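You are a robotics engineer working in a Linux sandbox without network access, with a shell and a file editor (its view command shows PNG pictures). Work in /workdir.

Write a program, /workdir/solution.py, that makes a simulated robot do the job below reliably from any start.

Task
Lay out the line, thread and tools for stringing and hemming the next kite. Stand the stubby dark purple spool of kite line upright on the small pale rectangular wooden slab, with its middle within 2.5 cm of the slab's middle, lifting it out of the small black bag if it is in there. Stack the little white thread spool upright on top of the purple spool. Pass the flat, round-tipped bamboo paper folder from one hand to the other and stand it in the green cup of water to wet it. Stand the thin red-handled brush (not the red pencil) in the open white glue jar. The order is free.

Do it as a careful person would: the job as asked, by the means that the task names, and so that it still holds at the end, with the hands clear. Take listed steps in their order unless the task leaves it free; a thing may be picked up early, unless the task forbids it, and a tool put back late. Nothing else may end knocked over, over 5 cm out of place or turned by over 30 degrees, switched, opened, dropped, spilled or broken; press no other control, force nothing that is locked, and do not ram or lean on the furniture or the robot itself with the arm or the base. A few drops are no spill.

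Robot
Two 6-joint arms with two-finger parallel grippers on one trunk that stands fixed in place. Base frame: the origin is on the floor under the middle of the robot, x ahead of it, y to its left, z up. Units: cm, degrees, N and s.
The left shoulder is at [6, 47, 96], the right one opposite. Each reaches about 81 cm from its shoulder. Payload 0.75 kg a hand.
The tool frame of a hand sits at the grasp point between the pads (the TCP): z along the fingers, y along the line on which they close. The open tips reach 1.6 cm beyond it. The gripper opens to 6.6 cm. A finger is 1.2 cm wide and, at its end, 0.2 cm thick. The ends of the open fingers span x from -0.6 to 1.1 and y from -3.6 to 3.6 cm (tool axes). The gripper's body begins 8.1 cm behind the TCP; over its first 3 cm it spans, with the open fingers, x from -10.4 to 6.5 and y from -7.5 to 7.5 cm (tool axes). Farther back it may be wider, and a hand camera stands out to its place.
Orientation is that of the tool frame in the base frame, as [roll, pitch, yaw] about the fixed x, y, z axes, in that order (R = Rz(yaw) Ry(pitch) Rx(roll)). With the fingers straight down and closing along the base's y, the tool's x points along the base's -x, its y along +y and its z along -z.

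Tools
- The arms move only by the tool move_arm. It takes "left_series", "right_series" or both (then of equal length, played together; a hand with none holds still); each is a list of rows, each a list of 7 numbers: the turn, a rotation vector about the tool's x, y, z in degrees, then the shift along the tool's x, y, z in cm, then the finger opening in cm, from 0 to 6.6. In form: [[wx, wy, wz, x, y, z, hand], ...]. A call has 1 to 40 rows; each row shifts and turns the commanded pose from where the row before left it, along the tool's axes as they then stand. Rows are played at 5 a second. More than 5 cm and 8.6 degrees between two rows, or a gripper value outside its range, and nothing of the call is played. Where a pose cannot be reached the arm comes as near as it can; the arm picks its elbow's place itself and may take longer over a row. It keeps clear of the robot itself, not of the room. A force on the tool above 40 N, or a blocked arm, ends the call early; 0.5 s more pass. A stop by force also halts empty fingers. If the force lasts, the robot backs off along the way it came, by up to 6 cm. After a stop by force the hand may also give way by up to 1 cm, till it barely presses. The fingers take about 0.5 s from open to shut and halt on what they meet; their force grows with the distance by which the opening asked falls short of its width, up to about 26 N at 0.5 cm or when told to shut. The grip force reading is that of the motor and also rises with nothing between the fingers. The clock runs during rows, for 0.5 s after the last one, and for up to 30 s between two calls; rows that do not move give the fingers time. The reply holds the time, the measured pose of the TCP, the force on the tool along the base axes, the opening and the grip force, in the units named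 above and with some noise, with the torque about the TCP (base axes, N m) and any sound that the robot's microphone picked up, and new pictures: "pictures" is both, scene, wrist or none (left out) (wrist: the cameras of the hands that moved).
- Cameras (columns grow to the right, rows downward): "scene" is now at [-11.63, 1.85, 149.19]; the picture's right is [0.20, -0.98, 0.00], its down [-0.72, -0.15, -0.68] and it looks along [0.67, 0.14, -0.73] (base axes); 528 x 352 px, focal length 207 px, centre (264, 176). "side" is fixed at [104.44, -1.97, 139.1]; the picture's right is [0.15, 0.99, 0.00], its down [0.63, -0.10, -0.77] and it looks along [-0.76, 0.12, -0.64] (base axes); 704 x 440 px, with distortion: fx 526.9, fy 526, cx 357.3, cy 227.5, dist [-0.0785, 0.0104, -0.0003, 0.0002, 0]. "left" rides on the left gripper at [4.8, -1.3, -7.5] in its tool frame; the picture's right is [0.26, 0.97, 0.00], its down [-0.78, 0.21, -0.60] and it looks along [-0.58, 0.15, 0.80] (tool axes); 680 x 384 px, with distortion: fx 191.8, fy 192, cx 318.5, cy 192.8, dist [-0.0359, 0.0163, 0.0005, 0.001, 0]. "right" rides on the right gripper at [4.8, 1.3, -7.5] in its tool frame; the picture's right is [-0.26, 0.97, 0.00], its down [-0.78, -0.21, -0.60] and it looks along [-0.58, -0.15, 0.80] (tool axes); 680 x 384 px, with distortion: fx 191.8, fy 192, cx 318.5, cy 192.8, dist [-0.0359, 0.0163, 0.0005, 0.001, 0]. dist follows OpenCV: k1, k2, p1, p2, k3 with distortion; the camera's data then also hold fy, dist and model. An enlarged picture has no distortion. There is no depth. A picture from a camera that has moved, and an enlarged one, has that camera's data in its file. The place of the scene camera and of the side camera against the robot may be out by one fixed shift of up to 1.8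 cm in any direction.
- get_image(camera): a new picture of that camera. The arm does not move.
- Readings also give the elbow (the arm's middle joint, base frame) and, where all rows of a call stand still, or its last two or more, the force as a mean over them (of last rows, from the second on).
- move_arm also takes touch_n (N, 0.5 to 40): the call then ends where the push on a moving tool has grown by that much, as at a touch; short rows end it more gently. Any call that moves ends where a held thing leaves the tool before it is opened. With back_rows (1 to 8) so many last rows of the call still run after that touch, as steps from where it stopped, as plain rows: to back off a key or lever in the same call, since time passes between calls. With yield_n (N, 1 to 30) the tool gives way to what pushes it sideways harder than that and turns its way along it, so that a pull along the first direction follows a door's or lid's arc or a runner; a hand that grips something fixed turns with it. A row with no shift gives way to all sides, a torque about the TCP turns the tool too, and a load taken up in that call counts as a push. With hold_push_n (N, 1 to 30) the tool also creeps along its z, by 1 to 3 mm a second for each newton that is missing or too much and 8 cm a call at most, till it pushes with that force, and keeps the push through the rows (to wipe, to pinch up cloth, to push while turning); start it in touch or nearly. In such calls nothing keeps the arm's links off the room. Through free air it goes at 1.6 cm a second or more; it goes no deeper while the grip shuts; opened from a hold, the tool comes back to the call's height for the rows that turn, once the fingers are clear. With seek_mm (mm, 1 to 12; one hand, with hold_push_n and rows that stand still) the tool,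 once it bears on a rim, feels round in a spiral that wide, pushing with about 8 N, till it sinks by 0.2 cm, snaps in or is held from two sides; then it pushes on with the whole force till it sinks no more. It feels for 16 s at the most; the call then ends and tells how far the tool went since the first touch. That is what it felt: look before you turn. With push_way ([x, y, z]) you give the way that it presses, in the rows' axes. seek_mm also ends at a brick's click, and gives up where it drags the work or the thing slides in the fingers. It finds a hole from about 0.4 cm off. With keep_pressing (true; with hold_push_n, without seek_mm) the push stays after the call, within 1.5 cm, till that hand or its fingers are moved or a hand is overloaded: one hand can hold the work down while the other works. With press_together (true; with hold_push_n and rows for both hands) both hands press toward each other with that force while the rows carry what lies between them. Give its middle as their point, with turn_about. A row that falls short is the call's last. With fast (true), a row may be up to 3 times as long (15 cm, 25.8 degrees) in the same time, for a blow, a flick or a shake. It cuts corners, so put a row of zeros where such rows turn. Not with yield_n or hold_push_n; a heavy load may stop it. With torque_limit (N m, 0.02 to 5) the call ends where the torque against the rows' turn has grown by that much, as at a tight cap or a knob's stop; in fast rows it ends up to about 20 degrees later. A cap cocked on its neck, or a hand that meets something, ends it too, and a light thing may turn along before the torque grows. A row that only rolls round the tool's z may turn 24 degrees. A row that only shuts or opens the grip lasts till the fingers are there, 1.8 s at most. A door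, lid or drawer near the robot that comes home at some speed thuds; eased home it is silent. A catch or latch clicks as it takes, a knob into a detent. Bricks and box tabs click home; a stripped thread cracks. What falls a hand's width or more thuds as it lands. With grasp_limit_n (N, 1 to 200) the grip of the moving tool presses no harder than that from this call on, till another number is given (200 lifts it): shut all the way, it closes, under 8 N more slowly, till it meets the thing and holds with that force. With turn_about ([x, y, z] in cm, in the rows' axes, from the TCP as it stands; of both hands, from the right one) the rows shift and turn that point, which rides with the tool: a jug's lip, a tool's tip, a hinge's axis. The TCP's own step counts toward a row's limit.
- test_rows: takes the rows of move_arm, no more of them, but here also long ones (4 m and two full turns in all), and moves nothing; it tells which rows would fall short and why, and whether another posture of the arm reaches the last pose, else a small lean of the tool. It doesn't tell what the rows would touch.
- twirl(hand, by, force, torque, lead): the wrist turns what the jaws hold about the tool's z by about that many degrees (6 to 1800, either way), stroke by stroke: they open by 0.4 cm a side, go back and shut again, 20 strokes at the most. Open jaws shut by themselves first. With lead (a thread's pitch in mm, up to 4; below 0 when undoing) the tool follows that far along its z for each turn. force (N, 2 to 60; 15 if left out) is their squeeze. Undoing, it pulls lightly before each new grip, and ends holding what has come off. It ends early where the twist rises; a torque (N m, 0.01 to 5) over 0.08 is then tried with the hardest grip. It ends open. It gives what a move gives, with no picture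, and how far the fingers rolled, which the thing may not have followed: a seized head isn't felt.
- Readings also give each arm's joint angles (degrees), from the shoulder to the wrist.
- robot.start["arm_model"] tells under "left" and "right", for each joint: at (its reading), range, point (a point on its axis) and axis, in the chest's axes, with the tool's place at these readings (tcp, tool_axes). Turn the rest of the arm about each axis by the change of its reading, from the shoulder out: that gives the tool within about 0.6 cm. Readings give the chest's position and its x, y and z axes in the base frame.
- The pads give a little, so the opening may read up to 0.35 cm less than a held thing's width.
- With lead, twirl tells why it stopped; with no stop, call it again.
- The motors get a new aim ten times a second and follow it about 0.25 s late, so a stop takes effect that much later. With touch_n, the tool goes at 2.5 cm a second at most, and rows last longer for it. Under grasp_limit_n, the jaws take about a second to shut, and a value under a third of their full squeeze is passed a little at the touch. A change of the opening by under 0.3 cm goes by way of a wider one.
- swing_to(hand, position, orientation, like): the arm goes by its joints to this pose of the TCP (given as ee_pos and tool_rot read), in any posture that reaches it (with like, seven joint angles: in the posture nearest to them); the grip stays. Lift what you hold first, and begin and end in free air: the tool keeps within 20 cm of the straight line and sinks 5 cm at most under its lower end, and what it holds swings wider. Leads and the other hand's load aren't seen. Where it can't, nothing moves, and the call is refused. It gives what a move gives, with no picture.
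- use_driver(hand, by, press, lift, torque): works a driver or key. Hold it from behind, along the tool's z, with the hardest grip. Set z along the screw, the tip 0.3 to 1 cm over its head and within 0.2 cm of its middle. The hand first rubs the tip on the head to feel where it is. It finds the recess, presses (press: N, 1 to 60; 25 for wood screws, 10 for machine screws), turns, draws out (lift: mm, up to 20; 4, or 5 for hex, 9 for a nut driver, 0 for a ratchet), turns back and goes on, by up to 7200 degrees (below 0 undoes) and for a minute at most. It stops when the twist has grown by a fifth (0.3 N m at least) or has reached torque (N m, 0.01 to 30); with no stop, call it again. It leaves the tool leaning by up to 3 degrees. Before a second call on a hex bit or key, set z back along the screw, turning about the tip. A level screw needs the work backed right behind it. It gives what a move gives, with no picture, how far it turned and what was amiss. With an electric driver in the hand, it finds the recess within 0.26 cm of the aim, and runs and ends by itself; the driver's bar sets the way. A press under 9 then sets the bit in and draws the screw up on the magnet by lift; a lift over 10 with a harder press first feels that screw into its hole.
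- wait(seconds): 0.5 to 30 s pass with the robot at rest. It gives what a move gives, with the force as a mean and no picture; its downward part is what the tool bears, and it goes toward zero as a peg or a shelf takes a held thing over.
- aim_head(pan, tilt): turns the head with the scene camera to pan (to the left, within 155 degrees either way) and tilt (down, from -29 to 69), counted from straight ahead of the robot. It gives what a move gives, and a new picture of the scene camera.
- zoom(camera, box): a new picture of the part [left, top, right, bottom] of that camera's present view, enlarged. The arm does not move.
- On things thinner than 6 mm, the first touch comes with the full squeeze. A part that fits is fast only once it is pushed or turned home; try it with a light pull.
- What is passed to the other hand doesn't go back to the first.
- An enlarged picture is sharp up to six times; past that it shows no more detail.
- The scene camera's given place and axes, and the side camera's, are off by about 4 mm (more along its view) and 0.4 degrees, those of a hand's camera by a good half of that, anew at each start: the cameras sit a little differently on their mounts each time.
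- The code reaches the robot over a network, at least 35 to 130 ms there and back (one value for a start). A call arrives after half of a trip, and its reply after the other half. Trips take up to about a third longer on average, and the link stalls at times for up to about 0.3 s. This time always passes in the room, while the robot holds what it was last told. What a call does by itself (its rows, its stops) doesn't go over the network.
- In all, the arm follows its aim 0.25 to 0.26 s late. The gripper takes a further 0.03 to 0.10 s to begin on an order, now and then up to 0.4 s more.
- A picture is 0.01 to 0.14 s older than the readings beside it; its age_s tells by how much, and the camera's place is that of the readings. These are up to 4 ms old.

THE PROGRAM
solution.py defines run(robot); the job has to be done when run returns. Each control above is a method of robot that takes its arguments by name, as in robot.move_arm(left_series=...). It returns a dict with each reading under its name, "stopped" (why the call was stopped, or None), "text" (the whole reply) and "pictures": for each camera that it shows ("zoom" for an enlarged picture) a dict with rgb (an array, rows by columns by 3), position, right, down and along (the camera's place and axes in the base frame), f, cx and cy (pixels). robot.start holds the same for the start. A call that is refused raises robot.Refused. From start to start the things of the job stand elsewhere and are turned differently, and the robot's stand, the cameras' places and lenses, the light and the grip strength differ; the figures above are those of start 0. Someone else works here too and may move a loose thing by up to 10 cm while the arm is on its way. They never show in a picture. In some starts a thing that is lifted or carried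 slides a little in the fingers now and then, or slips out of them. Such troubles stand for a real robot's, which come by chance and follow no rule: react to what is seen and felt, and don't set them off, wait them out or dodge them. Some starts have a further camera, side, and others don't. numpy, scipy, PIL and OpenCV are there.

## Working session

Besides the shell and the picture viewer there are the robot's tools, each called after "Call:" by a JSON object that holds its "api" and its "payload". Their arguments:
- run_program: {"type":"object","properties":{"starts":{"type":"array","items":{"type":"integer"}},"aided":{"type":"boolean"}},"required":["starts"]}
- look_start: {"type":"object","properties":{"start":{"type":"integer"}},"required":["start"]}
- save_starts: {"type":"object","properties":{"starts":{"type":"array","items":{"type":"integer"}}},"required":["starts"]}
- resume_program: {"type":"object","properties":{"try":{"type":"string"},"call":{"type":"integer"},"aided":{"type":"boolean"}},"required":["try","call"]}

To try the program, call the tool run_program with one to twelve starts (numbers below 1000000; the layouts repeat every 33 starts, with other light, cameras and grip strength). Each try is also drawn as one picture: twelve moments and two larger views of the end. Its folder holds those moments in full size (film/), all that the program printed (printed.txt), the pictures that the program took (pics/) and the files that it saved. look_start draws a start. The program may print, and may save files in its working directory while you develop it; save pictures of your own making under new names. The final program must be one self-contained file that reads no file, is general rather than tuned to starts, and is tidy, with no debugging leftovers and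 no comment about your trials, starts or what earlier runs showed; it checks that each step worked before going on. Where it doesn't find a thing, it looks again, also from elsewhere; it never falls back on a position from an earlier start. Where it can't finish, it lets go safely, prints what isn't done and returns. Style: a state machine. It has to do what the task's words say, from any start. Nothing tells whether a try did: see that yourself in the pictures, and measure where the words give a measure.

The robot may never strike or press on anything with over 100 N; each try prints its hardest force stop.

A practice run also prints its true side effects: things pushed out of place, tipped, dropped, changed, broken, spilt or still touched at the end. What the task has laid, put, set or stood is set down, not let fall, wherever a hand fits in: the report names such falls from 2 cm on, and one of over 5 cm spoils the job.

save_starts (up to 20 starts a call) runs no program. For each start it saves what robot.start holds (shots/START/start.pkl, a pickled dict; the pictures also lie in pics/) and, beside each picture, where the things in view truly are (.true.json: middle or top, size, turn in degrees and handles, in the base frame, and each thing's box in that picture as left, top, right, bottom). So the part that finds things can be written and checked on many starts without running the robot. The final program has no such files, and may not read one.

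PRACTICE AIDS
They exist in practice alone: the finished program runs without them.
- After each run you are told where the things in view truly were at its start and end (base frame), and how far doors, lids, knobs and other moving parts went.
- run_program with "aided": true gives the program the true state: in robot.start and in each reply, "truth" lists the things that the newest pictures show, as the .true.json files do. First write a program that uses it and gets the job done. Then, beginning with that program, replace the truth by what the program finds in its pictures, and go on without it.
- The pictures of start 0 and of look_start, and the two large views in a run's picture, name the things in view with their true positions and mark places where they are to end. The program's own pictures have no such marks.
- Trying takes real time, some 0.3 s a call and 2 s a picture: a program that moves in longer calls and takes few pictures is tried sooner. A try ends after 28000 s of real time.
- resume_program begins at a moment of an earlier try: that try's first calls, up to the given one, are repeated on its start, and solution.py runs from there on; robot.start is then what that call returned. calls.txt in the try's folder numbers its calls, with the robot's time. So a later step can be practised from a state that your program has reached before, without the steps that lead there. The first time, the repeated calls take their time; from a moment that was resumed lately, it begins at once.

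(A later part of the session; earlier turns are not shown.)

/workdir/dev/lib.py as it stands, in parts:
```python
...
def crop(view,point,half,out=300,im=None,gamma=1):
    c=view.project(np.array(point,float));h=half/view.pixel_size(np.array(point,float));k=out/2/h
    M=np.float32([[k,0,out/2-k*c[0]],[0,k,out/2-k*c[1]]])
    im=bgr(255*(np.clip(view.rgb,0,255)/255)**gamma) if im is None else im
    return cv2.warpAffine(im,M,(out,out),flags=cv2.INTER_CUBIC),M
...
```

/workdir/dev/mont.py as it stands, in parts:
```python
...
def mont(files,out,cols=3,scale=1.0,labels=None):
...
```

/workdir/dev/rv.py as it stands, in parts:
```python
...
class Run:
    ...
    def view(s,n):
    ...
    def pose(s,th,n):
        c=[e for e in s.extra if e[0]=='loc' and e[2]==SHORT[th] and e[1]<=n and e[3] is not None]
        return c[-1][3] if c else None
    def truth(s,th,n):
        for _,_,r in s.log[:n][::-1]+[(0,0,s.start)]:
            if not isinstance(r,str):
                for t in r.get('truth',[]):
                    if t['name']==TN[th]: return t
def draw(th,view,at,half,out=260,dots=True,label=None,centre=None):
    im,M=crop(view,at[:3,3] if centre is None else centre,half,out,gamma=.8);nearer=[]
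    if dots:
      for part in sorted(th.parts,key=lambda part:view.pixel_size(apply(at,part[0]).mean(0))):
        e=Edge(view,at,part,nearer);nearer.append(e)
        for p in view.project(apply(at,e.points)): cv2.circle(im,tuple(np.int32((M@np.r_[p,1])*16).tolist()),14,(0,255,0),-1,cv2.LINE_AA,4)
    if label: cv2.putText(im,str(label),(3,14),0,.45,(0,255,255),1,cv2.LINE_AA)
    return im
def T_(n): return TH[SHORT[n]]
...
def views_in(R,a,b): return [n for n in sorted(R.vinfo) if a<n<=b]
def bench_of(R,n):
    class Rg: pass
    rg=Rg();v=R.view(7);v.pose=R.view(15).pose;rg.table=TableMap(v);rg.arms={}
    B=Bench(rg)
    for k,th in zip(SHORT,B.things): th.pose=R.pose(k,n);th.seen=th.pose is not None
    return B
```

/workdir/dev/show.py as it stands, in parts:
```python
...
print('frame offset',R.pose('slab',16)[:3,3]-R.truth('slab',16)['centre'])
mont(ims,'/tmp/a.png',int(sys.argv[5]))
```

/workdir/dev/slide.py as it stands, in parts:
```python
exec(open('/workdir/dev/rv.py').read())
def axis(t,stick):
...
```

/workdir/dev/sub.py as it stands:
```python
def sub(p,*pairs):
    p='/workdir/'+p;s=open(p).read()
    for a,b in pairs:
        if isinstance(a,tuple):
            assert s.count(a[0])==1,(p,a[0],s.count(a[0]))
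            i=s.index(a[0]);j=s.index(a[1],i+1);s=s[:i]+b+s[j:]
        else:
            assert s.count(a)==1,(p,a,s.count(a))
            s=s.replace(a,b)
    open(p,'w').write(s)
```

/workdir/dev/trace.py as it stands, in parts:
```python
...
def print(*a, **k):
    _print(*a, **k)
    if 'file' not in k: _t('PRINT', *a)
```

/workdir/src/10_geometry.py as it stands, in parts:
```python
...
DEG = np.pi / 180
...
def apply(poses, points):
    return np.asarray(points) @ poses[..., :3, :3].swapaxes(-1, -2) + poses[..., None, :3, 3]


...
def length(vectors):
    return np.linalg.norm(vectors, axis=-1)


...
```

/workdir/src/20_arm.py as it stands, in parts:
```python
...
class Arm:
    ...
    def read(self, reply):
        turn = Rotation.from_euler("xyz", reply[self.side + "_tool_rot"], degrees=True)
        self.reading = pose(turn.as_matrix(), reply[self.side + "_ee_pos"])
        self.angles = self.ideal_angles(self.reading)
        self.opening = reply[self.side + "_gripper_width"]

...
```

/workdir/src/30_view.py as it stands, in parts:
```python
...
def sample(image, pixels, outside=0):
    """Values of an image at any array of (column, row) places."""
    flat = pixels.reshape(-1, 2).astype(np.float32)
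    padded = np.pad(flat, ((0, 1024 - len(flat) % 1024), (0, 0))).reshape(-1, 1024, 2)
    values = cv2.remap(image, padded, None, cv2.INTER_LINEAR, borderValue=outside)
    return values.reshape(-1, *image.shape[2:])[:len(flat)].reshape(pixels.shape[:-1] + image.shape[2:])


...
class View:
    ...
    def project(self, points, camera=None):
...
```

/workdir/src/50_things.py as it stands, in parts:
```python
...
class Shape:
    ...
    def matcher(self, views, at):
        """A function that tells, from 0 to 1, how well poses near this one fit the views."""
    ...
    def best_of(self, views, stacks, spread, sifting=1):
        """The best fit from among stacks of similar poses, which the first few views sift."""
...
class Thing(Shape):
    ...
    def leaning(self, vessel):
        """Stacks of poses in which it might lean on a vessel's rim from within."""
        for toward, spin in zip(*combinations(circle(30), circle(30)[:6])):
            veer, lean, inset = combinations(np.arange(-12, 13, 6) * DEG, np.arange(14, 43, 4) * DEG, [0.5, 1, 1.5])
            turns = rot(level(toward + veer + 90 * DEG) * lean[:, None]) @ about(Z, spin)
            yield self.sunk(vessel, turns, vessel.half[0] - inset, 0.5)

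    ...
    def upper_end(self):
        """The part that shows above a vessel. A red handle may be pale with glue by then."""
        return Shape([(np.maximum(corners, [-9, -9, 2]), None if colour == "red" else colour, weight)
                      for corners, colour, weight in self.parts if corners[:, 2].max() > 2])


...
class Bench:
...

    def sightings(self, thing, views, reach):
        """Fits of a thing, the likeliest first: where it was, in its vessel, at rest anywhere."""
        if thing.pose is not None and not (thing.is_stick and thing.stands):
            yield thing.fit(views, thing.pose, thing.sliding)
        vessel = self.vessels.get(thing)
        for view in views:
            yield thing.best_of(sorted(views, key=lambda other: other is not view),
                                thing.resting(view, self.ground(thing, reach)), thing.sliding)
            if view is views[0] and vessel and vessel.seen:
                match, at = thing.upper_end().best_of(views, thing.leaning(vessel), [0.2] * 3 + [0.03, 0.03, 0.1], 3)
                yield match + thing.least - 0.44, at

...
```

Call:
{"api": "run_program", "payload": {"starts": [201,203,212,221,224,225,226,227,228,229,230,241], "aided": true}}

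```text
start 201: the program ran to its end; ended at 240 s after 147 calls; force stops 0; side effects: none; picture: runs/012_start201/film.png
truly, at the start (base frame, cm): line spool middle [49.2, -30.5, 73.8], turned 149.0 degrees; dye sample board middle [46.7, -9.9, 72.2], turned -158.0 degrees; thread spool middle [32.1, -13.9, 73.9], turned 67.0 degrees; bamboo paper folder middle [40.5, -28.3, 72.1], turned -77.0 degrees; rinse cup middle [44.3, 20.3, 76.1], turned 48.0 degrees; glue brush middle [38.2, 3.1, 72.1], turned -180.0 degrees; glue jar middle [55.8, 15.3, 76.4], turned 38.0 degrees; paper offcut middle [59.0, -13.7, 72.0], its own corners [[56.8, -9.8, 71.8], [57.8, -15.0, 72.2], [60.7, -18.0, 71.8], [59.9, -7.6, 71.8]], 100% lying open; paper offcut middle [62.2, -10.3, 71.9], its own corners [[60.0, -7.3, 71.8], [56.9, -9.6, 71.8], [65.8, -13.6, 71.8], [65.5, -10.3, 71.8]], 100% lying open; paper offcut middle [65.2, -7.0, 71.9], its own corners [[63.2, -5.7, 72.3], [63.5, -9.4, 71.9], [66.7, -10.5, 71.8], [66.8, -4.6, 71.8]], 100% lying open
truly, at the end (base frame, cm): line spool middle [46.8, -10.0, 74.7], turned 57.0 degrees; dye sample board middle [46.7, -9.9, 72.2], turned -158.0 degrees; thread spool middle [46.8, -10.0, 78.8], turned -53.0 degrees; bamboo paper folder middle [45.1, 22.0, 78.7], turned -114.0 degrees; rinse cup middle [44.3, 20.3, 76.1], turned 48.0 degrees; glue brush middle [56.1, 13.5, 80.6], turned 93.0 degrees; glue jar middle [55.8, 15.3, 76.4], turned 38.0 degrees
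All done.
purple [0.1, -0.1, 2.5] t0|white [0.0, 0.0, 4.1] t0|folder [0.8, 1.7, 2.6] t125|brush [0.3, -1.8, 4.2] t74 bag [0.0, 0.0, 0.0] tries [1, 1, 1, 1] 0

start 203: the program ran to its end; ended at 485 s after 235 calls; force stops 0; side effects: none; picture: runs/012_start203/film.png
truly, at the start (base frame, cm): line spool middle [43.7, -21.0, 73.8], turned 94.0 degrees; dye sample board middle [41.0, 0.0, 72.2], turned 175.0 degrees; thread spool middle [30.2, -11.9, 73.9], turned 165.0 degrees; bamboo paper folder middle [36.4, -17.7, 72.1], turned -98.0 degrees; rinse cup middle [38.8, 34.0, 76.1], turned 5.0 degrees; glue brush middle [30.0, 22.8, 72.1], turned 75.0 degrees; glue jar middle [50.6, 27.1, 76.4], turned -143.0 degrees; paper offcut middle [53.5, -10.8, 72.0], its own corners [[49.9, -9.4, 71.8], [51.0, -12.0, 71.8], [54.4, -12.3, 72.1], [56.8, -9.5, 71.8]], 100% lying open; paper offcut middle [54.0, -3.7, 72.0], its own corners [[51.8, 0.2, 71.8], [52.8, -5.0, 72.2], [55.7, -8.0, 71.8], [54.9, 2.4, 71.8]], 100% lying open; small open bag middle [55.5, -17.8, 73.4]
truly, at the end (base frame, cm): line spool middle [41.1, 0.4, 74.7], turned -4.0 degrees; dye sample board middle [41.0, 0.0, 72.2], turned 175.0 degrees; thread spool middle [40.9, 0.1, 78.8], turned 78.0 degrees; bamboo paper folder middle [40.2, 34.9, 79.3], turned -144.0 degrees; rinse cup middle [38.8, 34.0, 76.1], turned 5.0 degrees; glue brush middle [51.3, 25.4, 80.6], turned 108.0 degrees; glue jar middle [50.6, 27.1, 76.4], turned -143.0 degrees
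Setback: the left arm was stopped: stopped in row 8 (left hand): the held thing left the tool; the commanded pose is now the measured one
Setback: the left arm was stopped: stopped in row 9 (left hand): the held thing left the tool; the commanded pose is now the measured one
Setback: the white spool is no longer in sight
Not done: passing the paper folder and standing it in the cup
purple [0.1, 0.4, 2.5] t0|white [-0.2, -0.3, 4.1] t0|folder [1.4, 0.9, 3.2] t95|brush [0.7, -1.7, 4.2] t74 bag [0.0, 0.0, 0.0] tries [3, 1, 1, 1] 0

start 212: the program ran to its end; ended at 268 s after 151 calls; force stops 0; side effects: none; picture: runs/012_start212/film.png
truly, at the start (base frame, cm): line spool middle [49.7, -12.4, 73.9], turned 98.0 degrees; dye sample board middle [46.0, -2.0, 72.2], turned 0.0 degrees; thread spool middle [32.6, 5.9, 73.9], turned -96.0 degrees; bamboo paper folder middle [36.2, -11.9, 72.1], turned -103.0 degrees; rinse cup middle [39.7, 29.3, 76.1], turned -43.0 degrees; glue brush middle [40.6, 17.5, 72.1], turned -17.0 degrees; glue jar middle [58.5, 10.8, 76.4], turned 82.0 degrees; paper offcut middle [58.5, -10.8, 72.0], its own corners [[54.9, -9.4, 71.8], [56.0, -12.0, 71.8], [59.4, -12.3, 72.1], [61.8, -9.5, 71.8]], 100% lying open; paper offcut middle [59.0, -3.7, 72.0], its own corners [[56.8, 0.2, 71.8], [57.8, -5.0, 72.2], [60.7, -8.0, 71.8], [59.9, 2.4, 71.8]], 100% lying open; small open bag middle [60.6, -17.7, 73.4]; paper offcut middle [62.3, -8.5, 72.0], its own corners [[60.2, -7.7, 71.9], [60.7, -8.7, 71.9], [64.5, -9.9, 71.8], [63.1, -7.8, 71.8]], 100% lying open; paper offcut middle [62.2, -0.3, 71.9], its own corners [[60.0, 2.7, 71.8], [56.9, 0.5, 71.8], [65.8, -3.6, 71.8], [65.5, -0.3, 71.8]], 100% lying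 open; paper offcut middle [64.7, -6.4, 72.0], its own corners [[64.2, -3.9, 71.8], [63.3, -8.0, 71.8], [65.8, -7.3, 72.0], [65.9, -5.3, 71.8]], 100% lying open; paper offcut middle [65.2, 3.0, 71.9], its own corners [[63.2, 4.3, 72.3], [63.5, 0.6, 71.9], [66.7, -0.5, 71.8], [66.8, 5.5, 71.8]], 100% lying open
truly, at the end (base frame, cm): line spool middle [46.1, -2.1, 74.7], turned 74.0 degrees; dye sample board middle [46.0, -2.0, 72.2], turned 0.0 degrees; thread spool middle [46.2, -2.1, 78.8], turned -40.0 degrees; bamboo paper folder middle [41.1, 30.2, 79.2], turned -149.0 degrees; rinse cup middle [39.7, 29.3, 76.1], turned -43.0 degrees; glue brush middle [58.8, 9.0, 80.6], turned 108.0 degrees; glue jar middle [58.5, 10.8, 76.4], turned 82.0 degrees
All done.
purple [0.1, -0.1, 2.5] t0|white [0.1, 0.0, 4.1] t0|folder [1.4, 0.9, 3.1] t102|brush [0.3, -1.8, 4.2] t74 bag [0.0, 0.0, 0.0] tries [1, 1, 1, 1] 0

start 221: the program ran to its end; ended at 299 s after 159 calls; force stops 0; side effects: none; picture: runs/012_start221/film.png
truly, at the start (base frame, cm): line spool middle [54.6, -19.3, 73.8], turned 145.0 degrees; dye sample board middle [34.3, -4.8, 72.2], turned 85.0 degrees; thread spool middle [24.9, 4.9, 73.9], turned 130.0 degrees; bamboo paper folder middle [26.4, -21.2, 72.1], turned 25.0 degrees; rinse cup middle [30.4, 33.2, 76.1], turned -68.0 degrees; glue brush middle [35.7, 11.7, 72.1], turned -10.0 degrees; glue jar middle [32.8, 20.9, 76.4], turned -179.0 degrees; paper offcut middle [49.0, -3.7, 72.0], its own corners [[46.8, 0.2, 71.8], [47.8, -5.0, 72.2], [50.7, -8.0, 71.8], [49.9, 2.4, 71.8]], 100% lying open; paper offcut middle [52.2, -0.3, 71.9], its own corners [[50.0, 2.7, 71.8], [46.9, 0.5, 71.8], [55.8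, -3.6, 71.8], [55.5, -0.3, 71.8]], 100% lying open; paper offcut middle [55.2, 3.0, 71.9], its own corners [[53.2, 4.3, 72.3], [53.5, 0.6, 71.9], [56.7, -0.5, 71.8], [56.8, 5.5, 71.8]], 100% lying open; paper offcut middle [48.5, -10.8, 72.0], its own corners [[44.9, -9.4, 71.8], [46.0, -12.0, 71.8], [49.4, -12.3, 72.1], [51.8, -9.5, 71.8]], 100% lying open; paper offcut middle [52.3, -8.5, 72.0], its own corners [[50.2, -7.7, 71.9], [50.7, -8.7, 71.9], [54.5, -9.9, 71.8], [53.1, -7.8, 71.8]], 100% lying open; paper offcut middle [54.7, -6.4, 72.0], its own corners [[54.2, -3.9, 71.8], [53.3, -8.0, 71.8], [55.8, -7.3, 72.0], [55.9, -5.3, 71.8]], 100% lying open
truly, at the end (base frame, cm): line spool middle [34.5, -4.7, 74.7], turned 113.0 degrees; dye sample board middle [34.3, -4.8, 72.2], turned 85.0 degrees; thread spool middle [34.3, -4.4, 78.8], turned -158.0 degrees; bamboo paper folder middle [32.0, 32.7, 79.3], turned 156.0 degrees; rinse cup middle [30.4, 33.2, 76.1], turned -68.0 degrees; glue brush middle [31.1, 20.2, 80.5], turned 29.0 degrees; glue jar middle [32.8, 20.9, 76.4], turned -179.0 degrees
All done.
purple [0.2, 0.1, 2.5] t0|white [-0.2, 0.3, 4.1] t0|folder [1.6, -0.5, 3.2] t88|brush [-1.7, -0.7, 4.1] t72 bag [-0.4, -0.6, 0.0] tries [1, 1, 1, 1] 0

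start 224: the program ran to its end; ended at 282 s after 155 calls; force stops 0; side effects: none; picture: runs/012_start224/film.png
truly, at the start (base frame, cm): line spool middle [55.0, -20.5, 73.8], turned -22.0 degrees; dye sample board middle [41.0, -2.0, 72.2], turned 0.0 degrees; thread spool middle [29.2, -4.6, 73.9], turned 109.0 degrees; bamboo paper folder middle [33.2, -16.1, 72.1], turned 164.0 degrees; rinse cup middle [42.9, 38.5, 76.1], turned 36.0 degrees; glue brush middle [28.3, 12.4, 72.1], turned -60.0 degrees; glue jar middle [46.3, 23.4, 76.4], turned -46.0 degrees
truly, at the end (base frame, cm): line spool middle [41.0, -2.0, 74.7], turned 5.0 degrees; dye sample board middle [41.0, -2.0, 72.2], turned 0.0 degrees; thread spool middle [40.9, -2.3, 78.8], turned 82.0 degrees; bamboo paper folder middle [43.9, 39.8, 79.3], turned -123.0 degrees; rinse cup middle [42.9, 38.5, 76.1], turned 36.0 degrees; glue brush middle [45.7, 22.2, 79.9], turned 60.0 degrees; glue jar middle [46.3, 23.4, 76.4], turned -46.0 degrees
All done.
purple [0.0, 0.0, 2.5] t0|white [-0.1, -0.3, 4.1] t0|folder [1.0, 1.3, 3.2] t86|brush [-0.6, -1.2, 3.5] t62 bag [0.0, 0.0, 0.0] tries [1, 1, 1, 1] 0

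start 225: the program ran to its end; ended at 328 s after 174 calls; force stops 0; side effects: none; picture: runs/012_start225/film.png
truly, at the start (base frame, cm): line spool middle [57.3, -21.2, 73.8], turned -45.0 degrees; dye sample board middle [41.2, -4.8, 72.2], turned 154.0 degrees; thread spool middle [28.4, -11.8, 73.9], turned 17.0 degrees; bamboo paper folder middle [30.8, -24.8, 72.1], turned 42.0 degrees; rinse cup middle [41.5, 16.1, 76.1], turned -164.0 degrees; glue brush middle [35.2, 9.0, 72.1], turned 0.0 degrees; glue jar middle [51.7, 26.2, 76.4], turned -98.0 degrees; paper offcut middle [53.5, -15.8, 72.0], its own corners [[49.9, -14.4, 71.8], [51.0, -17.0, 71.8], [54.4, -17.3, 72.1], [56.8, -14.5, 71.8]], 100% lying open; paper offcut middle [54.0, -8.7, 72.0], its own corners [[51.8, -4.8, 71.8], [52.8, -10.0, 72.2], [55.7, -13.0, 71.8], [54.9, -2.6, 71.8]], 100% lying open; small open bag middle [55.5, -22.8, 73.4]; paper offcut middle [57.2, -5.3, 71.9], its own corners [[55.0, -2.3, 71.8], [51.9, -4.5, 71.8], [60.8, -8.6, 71.8], [60.5, -5.3, 71.8]], 100% lying open; paper offcut middle [60.2, -2.0, 71.9], its own corners [[58.2, -0.7, 72.3], [58.5, -4.4, 71.9], [61.7, -5.5, 71.8], [61.8, 0.5, 71.8]], 100% lying open; paper offcut middle [57.3, -13.5, 72.0], its own corners [[55.2, -12.7, 71.9], [55.7, -13.7, 71.9], [59.5, -14.9, 71.8], [58.1, -12.8, 71.8]], 100% lying open; paper offcut middle [59.7, -11.4, 72.0], its own corners [[59.2, -8.9, 71.8], [58.3, -13.0, 71.8], [60.8, -12.3, 72.0], [60.9, -10.3, 71.8]], 100% lying open
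truly, at the end (base frame, cm): line spool middle [41.1, -4.9, 74.7], turned -28.0 degrees; dye sample board middle [41.2, -4.8, 72.2], turned 154.0 degrees; thread spool middle [41.0, -5.2, 78.8], turned -52.0 degrees; bamboo paper folder middle [41.1, 17.8, 78.6], turned -78.0 degrees; rinse cup middle [41.5, 16.1, 76.1], turned -164.0 degrees; glue brush middle [52.2, 24.4, 80.6], turned 108.0 degrees; glue jar middle [51.7, 26.2, 76.4], turned -98.0 degrees
Not done: passing the paper folder and standing it in the cup
purple [-0.1, -0.1, 2.5] t0|white [-0.1, -0.3, 4.1] t0|folder [-0.4, 1.7, 2.5] t124|brush [0.5, -1.8, 4.2] t74 bag [0.0, 0.0, 0.0] tries [1, 1, 1, 1] 0

start 226: the program ran to its end; ended at 340 s after 155 calls; force stops 0; side effects: none; picture: runs/012_start226/film.png
truly, at the start (base frame, cm): line spool middle [46.5, -22.7, 73.8], turned 180.0 degrees; dye sample board middle [27.2, -8.5, 72.2], turned 40.0 degrees; thread spool middle [25.9, 4.9, 73.9], turned 51.0 degrees; bamboo paper folder middle [36.2, -24.6, 72.1], turned -32.0 degrees; rinse cup middle [30.9, 32.3, 76.1], turned 46.0 degrees; glue brush middle [28.1, 12.2, 72.1], turned 163.0 degrees; glue jar middle [46.9, 6.1, 76.4], turned 11.0 degrees; small open bag middle [47.1, -23.2, 73.4]; paper offcut middle [48.5, -15.8, 72.0], its own corners [[44.9, -14.4, 71.8], [46.0, -17.0, 71.8], [49.4, -17.3, 72.1], [51.8, -14.5, 71.8]], 100% lying open; paper offcut middle [49.0, -8.7, 72.0], its own corners [[46.8, -4.8, 71.8], [47.8, -10.0, 72.2], [50.7, -13.0, 71.8], [49.9, -2.6, 71.8]], 100% lying open; paper offcut middle [52.2, -5.3, 71.9], its own corners [[50.0, -2.3, 71.8], [46.9, -4.6, 71.8], [55.8, -8.6, 71.8], [55.5, -5.3, 71.8]], 100% lying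 open; paper offcut middle [52.3, -13.5, 72.0], its own corners [[50.2, -12.7, 71.9], [50.7, -13.7, 71.9], [54.5, -15.0, 71.8], [53.1, -12.8, 71.8]], 100% lying open; paper offcut middle [55.2, -2.0, 71.9], its own corners [[53.2, -0.7, 72.3], [53.5, -4.4, 71.9], [56.7, -5.5, 71.8], [56.8, 0.4, 71.8]], 100% lying open; paper offcut middle [54.7, -11.4, 72.0], its own corners [[54.2, -8.9, 71.8], [53.3, -13.0, 71.8], [55.8, -12.3, 72.0], [55.9, -10.3, 71.8]], 100% lying open
truly, at the end (base frame, cm): line spool middle [27.0, -8.5, 74.7], turned -163.0 degrees; dye sample board middle [27.2, -8.5, 72.2], turned 40.0 degrees; thread spool middle [27.0, -8.4, 78.8], turned 44.0 degrees; bamboo paper folder middle [32.2, 31.0, 78.7], turned 135.0 degrees; rinse cup middle [30.9, 32.3, 76.1], turned 46.0 degrees; glue brush middle [46.1, 4.4, 80.6], turned 67.0 degrees; glue jar middle [46.9, 6.1, 76.4], turned 11.0 degrees
All done.
purple [-0.2, 0.0, 2.5] t0|white [0.0, 0.1, 4.1] t0|folder [1.3, -1.3, 2.6] t55|brush [-0.8, -1.7, 4.2] t75 bag [0.0, 0.0, 0.0] tries [1, 1, 1, 1] 0

start 227: the program ran to its end; ended at 904 s after 360 calls; force stops 0; side effects: none; picture: runs/012_start227/film.png
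truly, at the start (base frame, cm): line spool middle [48.6, -19.8, 73.8], turned -155.0 degrees; dye sample board middle [36.0, -2.0, 72.2], turned 0.0 degrees; thread spool middle [25.9, -1.8, 73.9], turned 148.0 degrees; bamboo paper folder middle [31.3, -16.4, 72.1], turned -145.0 degrees; rinse cup middle [24.1, 35.7, 76.1], turned 56.0 degrees; glue brush middle [32.1, 12.2, 72.1], turned -26.0 degrees; glue jar middle [49.5, 10.4, 76.4], turned -103.0 degrees; paper offcut middle [48.5, -10.8, 72.0], its own corners [[44.9, -9.4, 71.8], [46.0, -12.0, 71.8], [49.4, -12.3, 72.1], [51.8, -9.5, 71.8]], 100% lying open; small open bag middle [50.4, -18.0, 73.4]; paper offcut middle [49.0, -3.7, 72.0], its own corners [[46.8, 0.2, 71.8], [47.8, -5.0, 72.2], [50.7, -8.0, 71.8], [49.9, 2.4, 71.8]], 100% lying open; paper offcut middle [52.3, -8.5, 72.0], its own corners [[50.2, -7.7, 71.9], [50.7, -8.7, 71.9], [54.5, -10.0, 71.8], [53.1, -7.8, 71.8]], 100% lying open; paper offcut middle [54.7, -6.4, 72.0], its own corners [[54.2, -3.9, 71.8], [53.3, -8.0, 71.8], [55.8, -7.3, 72.0], [55.9, -5.3, 71.8]], 100% lying open; paper offcut middle [52.2, -0.3, 71.9], its own corners [[50.0, 2.7, 71.8], [46.9, 0.4, 71.8], [55.8, -3.6, 71.8], [55.5, -0.3, 71.8]], 100% lying open; paper offcut middle [55.2, 3.0, 71.9], its own corners [[53.2, 4.3, 72.3], [53.5, 0.6, 71.9], [56.7, -0.5, 71.8], [56.8, 5.4, 71.8]], 100% lying open
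truly, at the end (base frame, cm): line spool middle [36.2, -2.2, 74.7], turned -107.0 degrees; dye sample board middle [36.0, -2.0, 72.2], turned 0.0 degrees; thread spool middle [36.1, -2.4, 78.8], turned 58.0 degrees; bamboo paper folder middle [25.5, 34.6, 78.7], turned 141.0 degrees; rinse cup middle [24.1, 35.7, 76.1], turned 56.0 degrees; glue brush middle [49.2, 8.5, 80.6], turned 79.0 degrees; glue jar middle [49.5, 10.4, 76.4], turned -103.0 degrees
Setback: the paper folder is no longer in sight
Setback: the paper folder is no longer in sight
Setback: the paper folder is no longer in sight
Setback: the paper folder is no longer in sight
Setback: the paper folder is no longer in sight
Setback: the paper folder is no longer in sight
Setback: the paper folder is no longer in sight
Setback: the paper folder is no longer in sight
Setback: the paper folder is no longer in sight
Setback: the paper folder is no longer in sight
All done.
purple [0.2, -0.2, 2.5] t0|white [-0.1, -0.2, 4.1] t0|folder [1.4, -1.1, 2.6] t55|brush [-0.3, -1.9, 4.2] t75 bag [-0.2, 0.2, 0.0] tries [1, 1, 1, 1] 0

start 228: the program ran to its end; ended at 280 s after 161 calls; force stops 0; side effects: none; picture: runs/012_start228/film.png
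truly, at the start (base frame, cm): line spool middle [57.4, -18.2, 73.8], turned -19.0 degrees; dye sample board middle [42.2, 0.7, 72.2], turned -168.0 degrees; thread spool middle [30.3, -3.7, 73.9], turned -124.0 degrees; bamboo paper folder middle [35.8, -19.7, 72.1], turned 160.0 degrees; rinse cup middle [44.3, 32.7, 76.1], turned 93.0 degrees; glue brush middle [29.8, 24.0, 72.1], turned 62.0 degrees; glue jar middle [45.7, 16.7, 76.4], turned 20.0 degrees; paper offcut middle [54.0, -3.7, 72.0], its own corners [[51.8, 0.2, 71.8], [52.8, -5.0, 72.2], [55.7, -8.0, 71.8], [54.9, 2.4, 71.8]], 100% lying open; paper offcut middle [57.2, -0.3, 71.9], its own corners [[55.0, 2.7, 71.8], [51.9, 0.4, 71.8], [60.8, -3.6, 71.8], [60.5, -0.3, 71.8]], 100% lying open; paper offcut middle [60.2, 3.0, 71.9], its own corners [[58.2, 4.3, 72.3], [58.5, 0.6, 71.9], [61.7, -0.5, 71.8], [61.8, 5.4, 71.8]], 100% lying open
truly, at the end (base frame, cm): line spool middle [42.5, 0.8, 74.7], turned 49.0 degrees; dye sample board middle [42.2, 0.7, 72.2], turned -168.0 degrees; thread spool middle [42.4, 0.7, 78.8], turned -143.0 degrees; bamboo paper folder middle [45.0, 34.2, 79.3], turned -117.0 degrees; rinse cup middle [44.3, 32.7, 76.1], turned 93.0 degrees; glue brush middle [45.9, 14.8, 80.6], turned 94.0 degrees; glue jar middle [45.7, 16.7, 76.4], turned 20.0 degrees
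All done.
purple [0.3, 0.1, 2.5] t0|white [-0.1, -0.1, 4.1] t0|folder [0.7, 1.5, 3.2] t86|brush [0.2, -1.9, 4.2] t74 bag [0.0, 0.0, 0.0] tries [1, 1, 1, 1] 0

start 229: the program ran to its end; ended at 262 s after 147 calls; force stops 0; side effects: none; picture: runs/012_start229/film.png
truly, at the start (base frame, cm): line spool middle [51.3, -29.9, 73.8], turned 164.0 degrees; dye sample board middle [50.0, -7.9, 72.2], turned -6.0 degrees; thread spool middle [37.0, -5.5, 73.9], turned -123.0 degrees; bamboo paper folder middle [30.9, -22.6, 72.1], turned -104.0 degrees; rinse cup middle [38.2, 17.7, 76.1], turned 170.0 degrees; glue brush middle [39.5, 5.3, 72.1], turned -173.0 degrees; glue jar middle [54.6, 6.6, 76.4], turned 116.0 degrees; paper offcut middle [59.0, -13.7, 72.0], its own corners [[56.8, -9.8, 71.8], [57.8, -15.0, 72.2], [60.7, -18.0, 71.8], [59.9, -7.6, 71.8]], 100% lying open; paper offcut middle [62.2, -10.3, 71.9], its own corners [[60.0, -7.3, 71.8], [56.9, -9.5, 71.8], [65.8, -13.6, 71.8], [65.5, -10.3, 71.8]], 100% lying open; paper offcut middle [65.2, -7.0, 71.9], its own corners [[63.2, -5.7, 72.3], [63.5, -9.4, 71.9], [66.7, -10.5, 71.8], [66.8, -4.5, 71.8]], 100% lying open
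truly, at the end (base frame, cm): line spool middle [49.9, -8.0, 74.7], turned -144.0 degrees; dye sample board middle [50.0, -7.9, 72.2], turned -6.0 degrees; thread spool middle [49.9, -8.2, 78.8], turned -54.0 degrees; bamboo paper folder middle [39.3, 19.2, 78.7], turned -126.0 degrees; rinse cup middle [38.2, 17.7, 76.1], turned 170.0 degrees; glue brush middle [54.8, 4.8, 80.6], turned 98.0 degrees; glue jar middle [54.6, 6.6, 76.4], turned 116.0 degrees
All done.
purple [-0.1, -0.1, 2.5] t0|white [0.0, -0.2, 4.1] t0|folder [1.1, 1.5, 2.6] t124|brush [0.2, -1.8, 4.2] t74 bag [0.0, 0.0, 0.0] tries [1, 1, 1, 1] 0

start 230: the program ran to its end; ended at 279 s after 164 calls; force stops 0; side effects: none; picture: runs/012_start230/film.png
truly, at the start (base frame, cm): line spool middle [57.7, -24.2, 73.8], turned 89.0 degrees; dye sample board middle [40.2, -5.8, 72.2], turned 24.0 degrees; thread spool middle [28.2, -6.7, 73.9], turned 111.0 degrees; bamboo paper folder middle [31.6, -27.7, 72.1], turned -4.0 degrees; rinse cup middle [28.6, 17.5, 76.1], turned 79.0 degrees; glue brush middle [36.2, 17.1, 72.1], turned -92.0 degrees; glue jar middle [52.8, 15.1, 76.4], turned -167.0 degrees; paper offcut middle [53.5, -15.8, 72.0], its own corners [[49.9, -14.4, 71.8], [51.0, -17.0, 71.8], [54.4, -17.3, 72.1], [56.8, -14.5, 71.8]], 100% lying open; small open bag middle [55.5, -22.8, 73.4]; paper offcut middle [54.0, -8.7, 72.0], its own corners [[51.8, -4.8, 71.8], [52.8, -10.0, 72.2], [55.7, -13.0, 71.8], [54.9, -2.6, 71.8]], 100% lying open; paper offcut middle [57.3, -13.5, 72.0], its own corners [[55.2, -12.7, 71.9], [55.7, -13.7, 71.9], [59.5, -15.0, 71.8], [58.1, -12.8, 71.8]], 100% lying open
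truly, at the end (base frame, cm): line spool middle [40.5, -5.8, 74.7], turned -156.0 degrees; dye sample board middle [40.2, -5.8, 72.2], turned 24.0 degrees; thread spool middle [40.4, -5.9, 78.8], turned -53.0 degrees; bamboo paper folder middle [30.3, 18.2, 78.7], turned -158.0 degrees; rinse cup middle [28.6, 17.5, 76.1], turned 79.0 degrees; glue brush middle [52.0, 13.4, 80.6], turned 67.0 degrees; glue jar middle [52.8, 15.1, 76.4], turned -167.0 degrees
All done.
purple [0.3, 0.0, 2.5] t0|white [-0.1, -0.1, 4.1] t0|folder [1.7, 0.7, 2.6] t125|brush [-0.8, -1.7, 4.2] t75 bag [0.2, 0.0, 0.0] tries [1, 1, 1, 1] 0

start 241: the program ran to its end; ended at 348 s after 188 calls; force stops 0; side effects: none; picture: runs/012_start241/film.png
truly, at the start (base frame, cm): line spool middle [47.0, -22.6, 73.8], turned 80.0 degrees; dye sample board middle [40.7, -4.7, 72.2], turned 80.0 degrees; thread spool middle [26.4, -5.6, 73.9], turned 169.0 degrees; bamboo paper folder middle [37.1, -28.4, 72.1], turned 179.0 degrees; rinse cup middle [44.3, 18.3, 76.1], turned 13.0 degrees; glue brush middle [28.0, 15.3, 72.1], turned -116.0 degrees; glue jar middle [52.5, 7.6, 76.4], turned -16.0 degrees; paper offcut middle [54.0, -8.7, 72.0], its own corners [[51.8, -4.8, 71.8], [52.8, -10.0, 72.2], [55.7, -13.0, 71.8], [54.9, -2.6, 71.8]], 100% lying open; paper offcut middle [57.2, -5.3, 71.9], its own corners [[55.0, -2.3, 71.8], [51.9, -4.6, 71.8], [60.8, -8.6, 71.8], [60.5, -5.3, 71.8]], 100% lying open; paper offcut middle [60.2, -2.0, 71.9], its own corners [[58.2, -0.7, 72.3], [58.5, -4.4, 71.9], [61.7, -5.5, 71.8], [61.8, 0.4, 71.8]], 100% lying open; small open bag middle [53.0, -23.3, 73.7]; paper offcut middle [53.5, -15.8, 72.0], its own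 corners [[49.9, -14.4, 71.8], [51.0, -17.0, 71.8], [54.4, -17.3, 72.1], [56.8, -14.5, 71.8]], 100% lying open
truly, at the end (base frame, cm): line spool middle [40.7, -4.8, 74.7], turned -68.0 degrees; dye sample board middle [40.7, -4.7, 72.2], turned 80.0 degrees; thread spool middle [40.5, -4.7, 78.8], turned 79.0 degrees; bamboo paper folder middle [45.0, 19.8, 79.3], turned -114.0 degrees; rinse cup middle [44.3, 18.3, 76.1], turned 13.0 degrees; glue brush middle [52.4, 5.7, 80.6], turned 86.0 degrees; glue jar middle [52.5, 7.6, 76.4], turned -16.0 degrees
All done.
purple [0.0, -0.1, 2.5] t0|white [-0.2, 0.1, 4.1] t0|folder [0.7, 1.5, 3.2] t97|brush [-0.1, -1.9, 4.2] t75 bag [1.6, -0.8, -0.1] tries [1, 1, 2, 1] 0
```

```bash
cd /workdir; mkdir -p keep; cp -r src keep/src_012; for s in 203 225 227; do echo == $s; grep -E '== (PICK|SEARCH|PLACE|HAND)|loc paper|PRINT' runs/012_start$s/trace.txt | sed 's/cpu.*//; s/loc paper folder//' | cut -c1-100 | tr -s ' ' | head -24 ; done
```

```text
== 203
 15 True 0.84 [ 35.26 -17.43 72.13] ax[0.14 0.99 0.00] 
 15 == SEARCH None None 
 24 == PICK brush left 
 34 == PLACE brush left 
 35 PRINT Setback: the left arm was stopped: stopped in row 8 (left hand): the held thing left the t
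 46 True 0.83 [ 35.26 -17.46 72.13] ax[0.14 0.99 0.00] d0.03
 46 == PICK brush left 
 55 == PLACE brush left 
 56 PRINT Setback: the left arm was stopped: stopped in row 9 (left hand): the held thing left the t
 67 True 0.83 [ 35.27 -17.43 72.13] ax[0.14 0.99 0.00] d0.03
 67 == PICK brush left 
 76 == PLACE brush left 
 92 True 0.83 [ 35.26 -17.45 72.13] ax[0.14 0.99 0.00] d0.03
 92 == PICK paper folder right 
 95 True 0.81 [ 35.29 -17.39 72.13] ax[0.14 0.99 0.00] d0.07
 98 True 0.75 [ 35.31 -17.38 72.13] ax[0.14 0.99 0.00] d0.02
101 == HAND_OVER paper folder right 
115 == PLACE paper folder left 
133 False 0.50 
133 == SEARCH paper folder left 
135 True 0.56 [64.34 25.09 72.13] ax[-0.01 -1.00 0.00] d28.32
142 == PICK purple spool right 
151 == PLACE purple spool right 
154 False 0.43 
== 225
 15 True 0.77 [ 31.75 -26.22 72.13] ax[-0.74 -0.67 0.00] 
 15 == SEARCH None None 
 24 == PICK brush left 
 34 == PLACE brush left 
 50 True 0.77 [ 31.75 -26.22 72.13] ax[-0.74 -0.67 0.00] d0.00
 50 == PICK paper folder right 
 53 True 0.79 [ 31.79 -26.21 72.13] ax[-0.74 -0.68 0.00] d0.04
 56 True 0.80 [ 31.71 -26.25 72.13] ax[-0.74 -0.68 0.00] d0.09
 60 == HAND_OVER paper folder right 
 73 == PLACE paper folder left 
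 90 False 0.52 
 90 == SEARCH paper folder left 
 92 True 0.63 [42.06 15.83 77.98] ax[-0.18 0.58 0.80] d2.15
 99 == PICK purple spool right 
118 == PLACE purple spool right 
134 False 0.54 
134 == SEARCH purple spool right 
136 True 0.63 [42.08 15.88 77.99] ax[-0.18 0.57 0.80] d0.06
143 == PICK white spool right 
153 == PLACE white spool right 
169 True 0.54 [66.10 18.53 72.13] ax[0.03 1.00 0.00] d24.87
169 PRINT Not done: passing the paper folder and standing it in the cup
169 PRINT purple [-0.1, -0.1, 2.5] t0|white [-0.1, -0.3, 4.1] t0|folder [-0.4, 1.7, 2.5] t124|brush 
== 227
 15 True 0.79 [ 30.88 -14.66 72.13] ax[0.82 0.57 0.00] 
 15 == SEARCH None None 
 24 == PICK brush left 
 31 == PICK brush left 
 40 == PLACE brush left 
 56 True 0.79 [ 30.88 -14.65 72.13] ax[0.82 0.58 0.00] d0.00
 56 == PICK paper folder right 
 59 True 0.81 [ 30.94 -14.58 72.13] ax[0.82 0.57 0.00] d0.09
 62 True 0.77 [ 30.96 -14.59 72.13] ax[0.82 0.57 0.00] d0.03
 65 == HAND_OVER paper folder right 
 80 == PLACE paper folder left 
 97 False 0.48 
 97 == SEARCH paper folder left 
 99 True 0.60 [60.59 27.65 72.13] ax[-0.01 -1.00 0.00] d37.08
106 == PICK paper folder left 
110 False 0.40 
110 PRINT Setback: the paper folder is no longer in sight
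117 True 0.57 [25.49 36.70 78.75] ax[ 0.40 -0.38 0.84] d36.85
117 == PICK purple spool right 
134 == PLACE purple spool right 
150 False 0.51 
150 == SEARCH purple spool right 
152 True 0.61 [60.59 27.50 72.13] ax[-0.01 -1.00 0.00] d36.89
159 == PICK paper folder left 
```

```bash
cd /workdir; cat > /tmp/v.py <<'E'
exec(open('/workdir/dev/rv.py').read())
ims=[]
for s,n in ((203,133),(225,90),(227,97)):
    R=Run('012_start%d'%s);c=R.pose('cup',n)[:3,3]+4*Z
    ns=views_in(R,n-7,n+3);print(ns)
    for k in [n,ns[0],ns[1],ns[3]]:
        im,_=crop(R.view(k),c,9,280,gamma=.9);cv2.putText(im,f'{s} {k}',(3,14),0,.45,(0,255,255),1);ims.append(im)
    k={203:135,225:169,227:99}[s]
    ims.append(draw(T_('folder'),R.view(k),R.pose('folder',k),16,280,label=k))
mont(ims,'/tmp/a.png',5)
E
python3 /tmp/v.py
```

```text
[128, 129, 133, 135]
[85, 86, 90, 92]
[92, 93, 97, 99]
```

View /tmp/a.png

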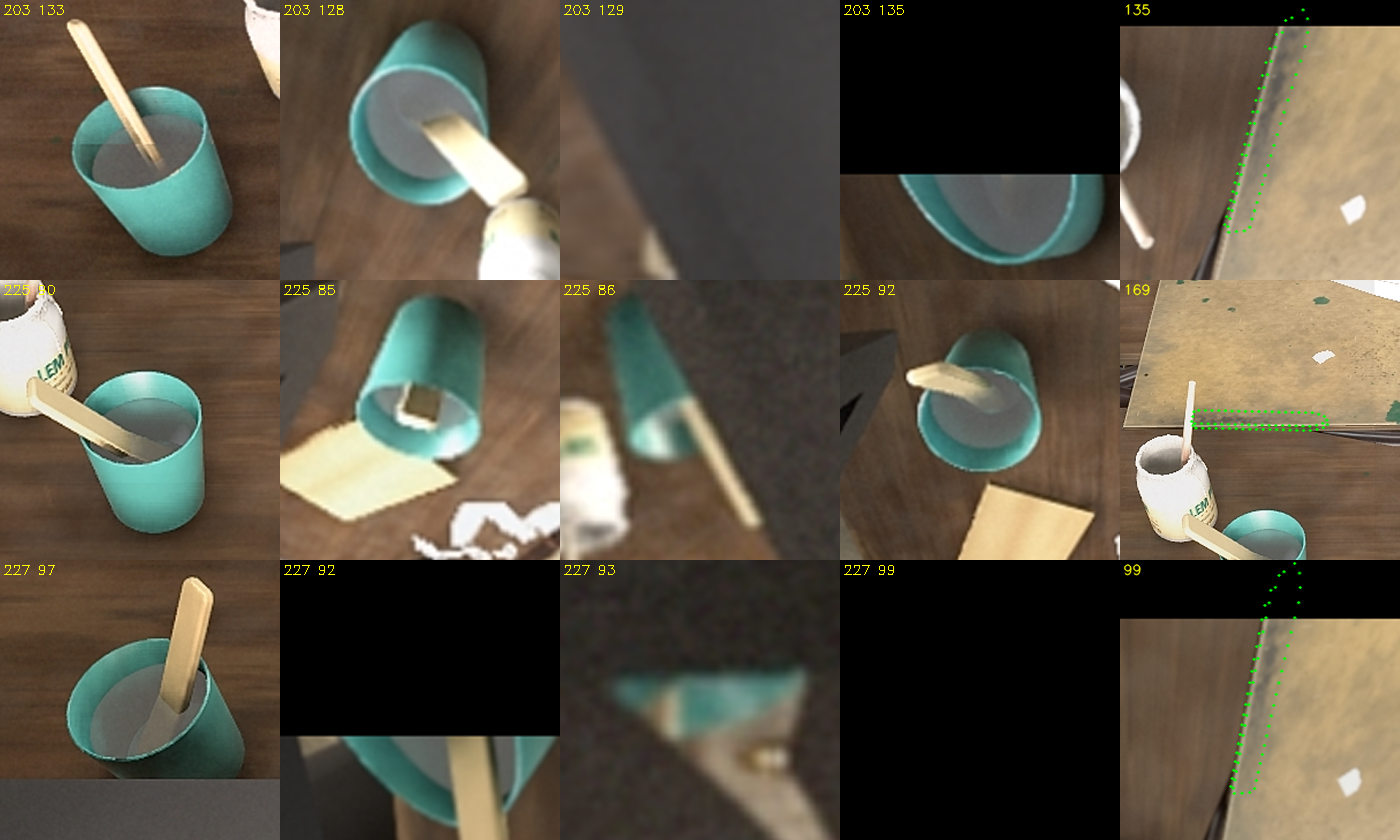

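```bash
cd /workdir; cat > dev/tlean.py <<'E'
"""stick-in-vessel search on all survey views"""
exec(open('/workdir/dev/rv.py').read())
from multiprocessing import Pool
def surveys(R): return [n for n in sorted(R.vinfo) if n>7 and R.vinfo[n][5][1]>800]
def job(d):
    R=Run(d.split('/')[-1]);out=[]
    S=surveys(R);B=bench_of(R,16)
    for n in sorted(set(S[:2]+S[-3:-1])):
        V=[R.view(k) for k in (n,n-5,n-4)]
        for k,v in (('folder','cup'),('brush','jar')):
            th,ve=getattr(B,k),getattr(B,v);ve.pose=R.pose(v,n);t=R.truth(k,n)
            m,at=B.in_vessel(th,V)
            c=np.array(t['centre'])-R.truth(v,n)['centre']+ve.place
            out.append((k,t['centre'][2]>76,round(m,2),'%s/%d'%(R.name[-3:],n),round(float(length(at[:3,3]-c)),1)))
    P=B.rig.table.points[B.rig.table.top];o=np.array(R.truth('slab',16)['centre'])-B.slab.place
    return out,(R.name[-3:],np.round(P.min(0)+o)[:2].tolist(),np.round(P.max(0)+o)[:2].tolist())
cv2.setNumThreads(1)
res=Pool(2).map(job,sorted(sum([glob.glob('/workdir/runs/'+a) for a in sys.argv[1:]],[])))
rows=sorted(sum([r[0] for r in res],[]))
for k in ('folder','brush'):
    print(k,'true ',[r[2:] for r in rows if r[:2]==(k,True)][:12],'off',[r[2:] for r in rows if r[:2]==(k,True) and r[4]>1.5])
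    print(k,'false',[r[2:4] for r in rows if r[:2]==(k,False)][-6:])
if os.environ.get('TOP'): print(*[r[1] for r in res])
E
python3 - <<'E'
exec(open('dev/sub.py').read())
sub('src/50_things.py',('''thing.upper_end().best_of(views, thing.leaning(vessel), [0.2] * 3 + [0.03, 0.03, 0.1], 3)
''','''self.in_vessel(thing, views)
'''),
('    def sightings(','''    def in_vessel(self, thing, views):
        return thing.upper_end().best_of(views, thing.leaning(self.vessels[thing]), [0.2] * 3 + [0.03, 0.03, 0.1], 3)

    def sightings('''))
E
time OMP_NUM_THREADS=1 TOP=1 python3 dev/tlean.py '012*' '007*' 008_start11[12]
```

```text
folder true  [(0.29, '225/134', 1.4), (0.31, '225/90', 1.4), (0.39, '227/315', 0.4), (0.39, '227/335', 0.4), (0.4, '203/167', 0.5), (0.4, '203/186', 0.4), (0.4, '241/121', 0.7), (0.46, '100/114', 0.6), (0.47, '100/63', 0.3), (0.47, '212/120', 0.6), (0.47, '241/158', 0.3), (0.49, '112/113', 0.6)] off []
folder false [(0.1, '230/52'), (0.12, '227/56'), (0.13, '230/15'), (0.15, '225/50'), (0.19, '225/15'), (0.26, 't99/15')]
brush true  [(0.54, '226/125', 2.6), (0.55, '226/51', 2.8), (0.59, '226/91', 0.2), (0.63, 't99/115', 0.5), (0.64, '230/100', 0.2), (0.65, '230/133', 0.3), (0.65, '230/52', 0.2), (0.68, '224/50', 0.1), (0.69, '111/115', 0.3), (0.7, '224/125', 0.1), (0.7, '224/90', 0.1), (0.71, '227/56', 0.3)] off [(0.54, '226/125', 2.6), (0.55, '226/51', 2.8)]
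brush false [(0.52, '227/15'), (0.54, '228/15'), (0.86, '221/15'), (0.86, '221/63'), (0.87, '221/123'), (0.87, '221/98')]
('100', [24.0, -32.0], [81.0, 62.0]) ('t99', [28.0, -27.0], [81.0, 62.0]) ('111', [23.0, -37.0], [82.0, 63.0]) ('112', [23.0, -28.0], [81.0, 63.0]) ('201', [29.0, -36.0], [84.0, 62.0]) ('203', [24.0, -26.0], [83.0, 61.0]) ('212', [29.0, -26.0], [83.0, 62.0]) ('221', [23.0, -27.0], [82.0, 61.0]) ('224', [23.0, -27.0], [82.0, 62.0]) ('225', [23.0, -32.0], [81.0, 63.0]) ('226', [23.0, -31.0], [81.0, 63.0]) ('227', [23.0, -27.0], [82.0, 60.0]) ('228', [24.0, -27.0], [83.0, 61.0]) ('229', [28.0, -36.0], [82.0, 61.0]) ('230', [23.0, -32.0], [82.0, 62.0]) ('241', [24.0, -32.0], [81.0, 60.0])
real	0m43.506s
user	1m19.999s
sys	0m3.582s
```

```bash
cd /workdir; grep -E '==|loc brush|plan brush' runs/012_start221/trace.txt | cut -c1-90 | head -30; cat > /tmp/v.py <<'E'
exec(open('/workdir/dev/rv.py').read())
ims=[]
for s,n,k in ((221,15,'brush'),(227,15,'brush'),(228,15,'brush'),(226,51,'brush'),(230,52,'brush'),(225,90,'folder'),(227,315,'folder'),(203,167,'folder'),(241,121,'folder'),(212,120,'folder')):
    R=Run('012_start%d'%s);B=bench_of(R,n);th=getattr(B,k);V=[R.view(j) for j in (n,n-5,n-4)]
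    m,at=B.in_vessel(th,V);u=th.upper_end()
    print(s,k,'%.2f'%m,['%.2f'%u.matcher([v],at)(at) for v in V],sample(V[0].colour-V[0].wood,V[0].project(apply(at,np.outer([3,5,6.5],Z)))).ravel(),'lean %.0f'%(np.arccos(at[2,2])/DEG))
    ims.append(draw(u,V[0],at,11,280,label=s))
mont(ims,'/tmp/a.png',5)
E
python3 /tmp/v.py
```

```text
  0 == START None None cpu 1
  9 == SURVEY None None cpu 5
 15   loc brush True 0.77 [35.73 11.94 72.15] ax[-0.99  0.17  0.00] 
 15 == SEARCH None None cpu 27
 24 == CHOOSE None None cpu 28
 24   plan brush left inf 
 24   plan brush right inf 
 24 == PICK paper folder right cpu 29
 33 == HAND_OVER paper folder right cpu 32
 46 == PLACE paper folder left cpu 33
 56 == SURVEY paper folder left cpu 34
 63   loc brush True 0.81 [35.73 11.94 72.15] ax[-0.99  0.17  0.00] d0.00
 63 == CHOOSE paper folder left cpu 48
 63   plan brush left inf 
 63   plan brush right inf 
 63 == PICK purple spool right cpu 49
 78 == UNBAG purple spool right cpu 50
 82 == PLACE purple spool right cpu 51
 91 == SURVEY purple spool right cpu 52
 98   loc brush True 0.82 [35.73 11.94 72.15] ax[-0.99  0.17  0.00] d0.01
 98 == CHOOSE purple spool right cpu 72
 98   plan brush left inf 
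 98   plan brush right inf 
 98 == PICK white spool left cpu 72
107 == PLACE white spool left cpu 73
116 == SURVEY white spool left cpu 74
123   loc brush True 0.81 [35.73 11.94 72.15] ax[-0.99  0.17  0.00] d0.00
123 == CHOOSE white spool left cpu 92
123   plan brush left 2.53 tilt 32 head -10 hold 6.1
123   plan brush right inf 
221 brush 0.86 ['0.86', '0.00', '0.00'] [ 0.55 -0.27  0.03  0.54 -0.27  0.03  0.53 -0.27  0.03] lean 35
227 brush 0.52 ['0.71', '0.14', '0.07'] [ 1.22 -0.50  0.00  1.17 -0.48  0.01  1.13 -0.47  0.01] lean 42
228 brush 0.54 ['0.82', '-0.00', '0.00'] [ 0.03 -0.24  0.04  0.05 -0.24  0.04  0.05 -0.24  0.04] lean 41
226 brush 0.55 ['0.89', '0.02', '0.03'] [ 0.08 -0.31  0.04  0.09 -0.31  0.03  0.15 -0.30  0.03] lean 41
230 brush 0.65 ['0.74', '0.43', '0.70'] [ 1.08 -0.23  0.02  1.09 -0.25  0.04  1.02 -0.18  0.01] lean 15
225 folder 0.31 ['0.41', '-0.03', '0.00'] [ 1.18 -0.31  0.08  1.22 -0.40  0.07  1.24 -0.45  0.04] lean 26
227 folder 0.39 ['0.34', '0.50', '0.00'] [ 0.81 -0.03  0.08  0.87 -0.03  0.07  0.88 -0.03  0.08] lean 30
203 folder 0.40 ['0.42', '0.17', '0.00'] [ 1.31 -0.43  0.06  1.32 -0.46  0.06  1.33 -0.47  0.06] lean 28
241 folder 0.40 ['0.45', '0.20', '0.20'] [ 1.12 -0.20  0.07  1.14 -0.21  0.07  1.14 -0.22  0.07] lean 36
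212 folder 0.47 ['0.60', '0.16', '0.05'] [ 0.96 -0.15  0.06  0.98 -0.14  0.07  1.00 -0.16  0.07] lean 24
```

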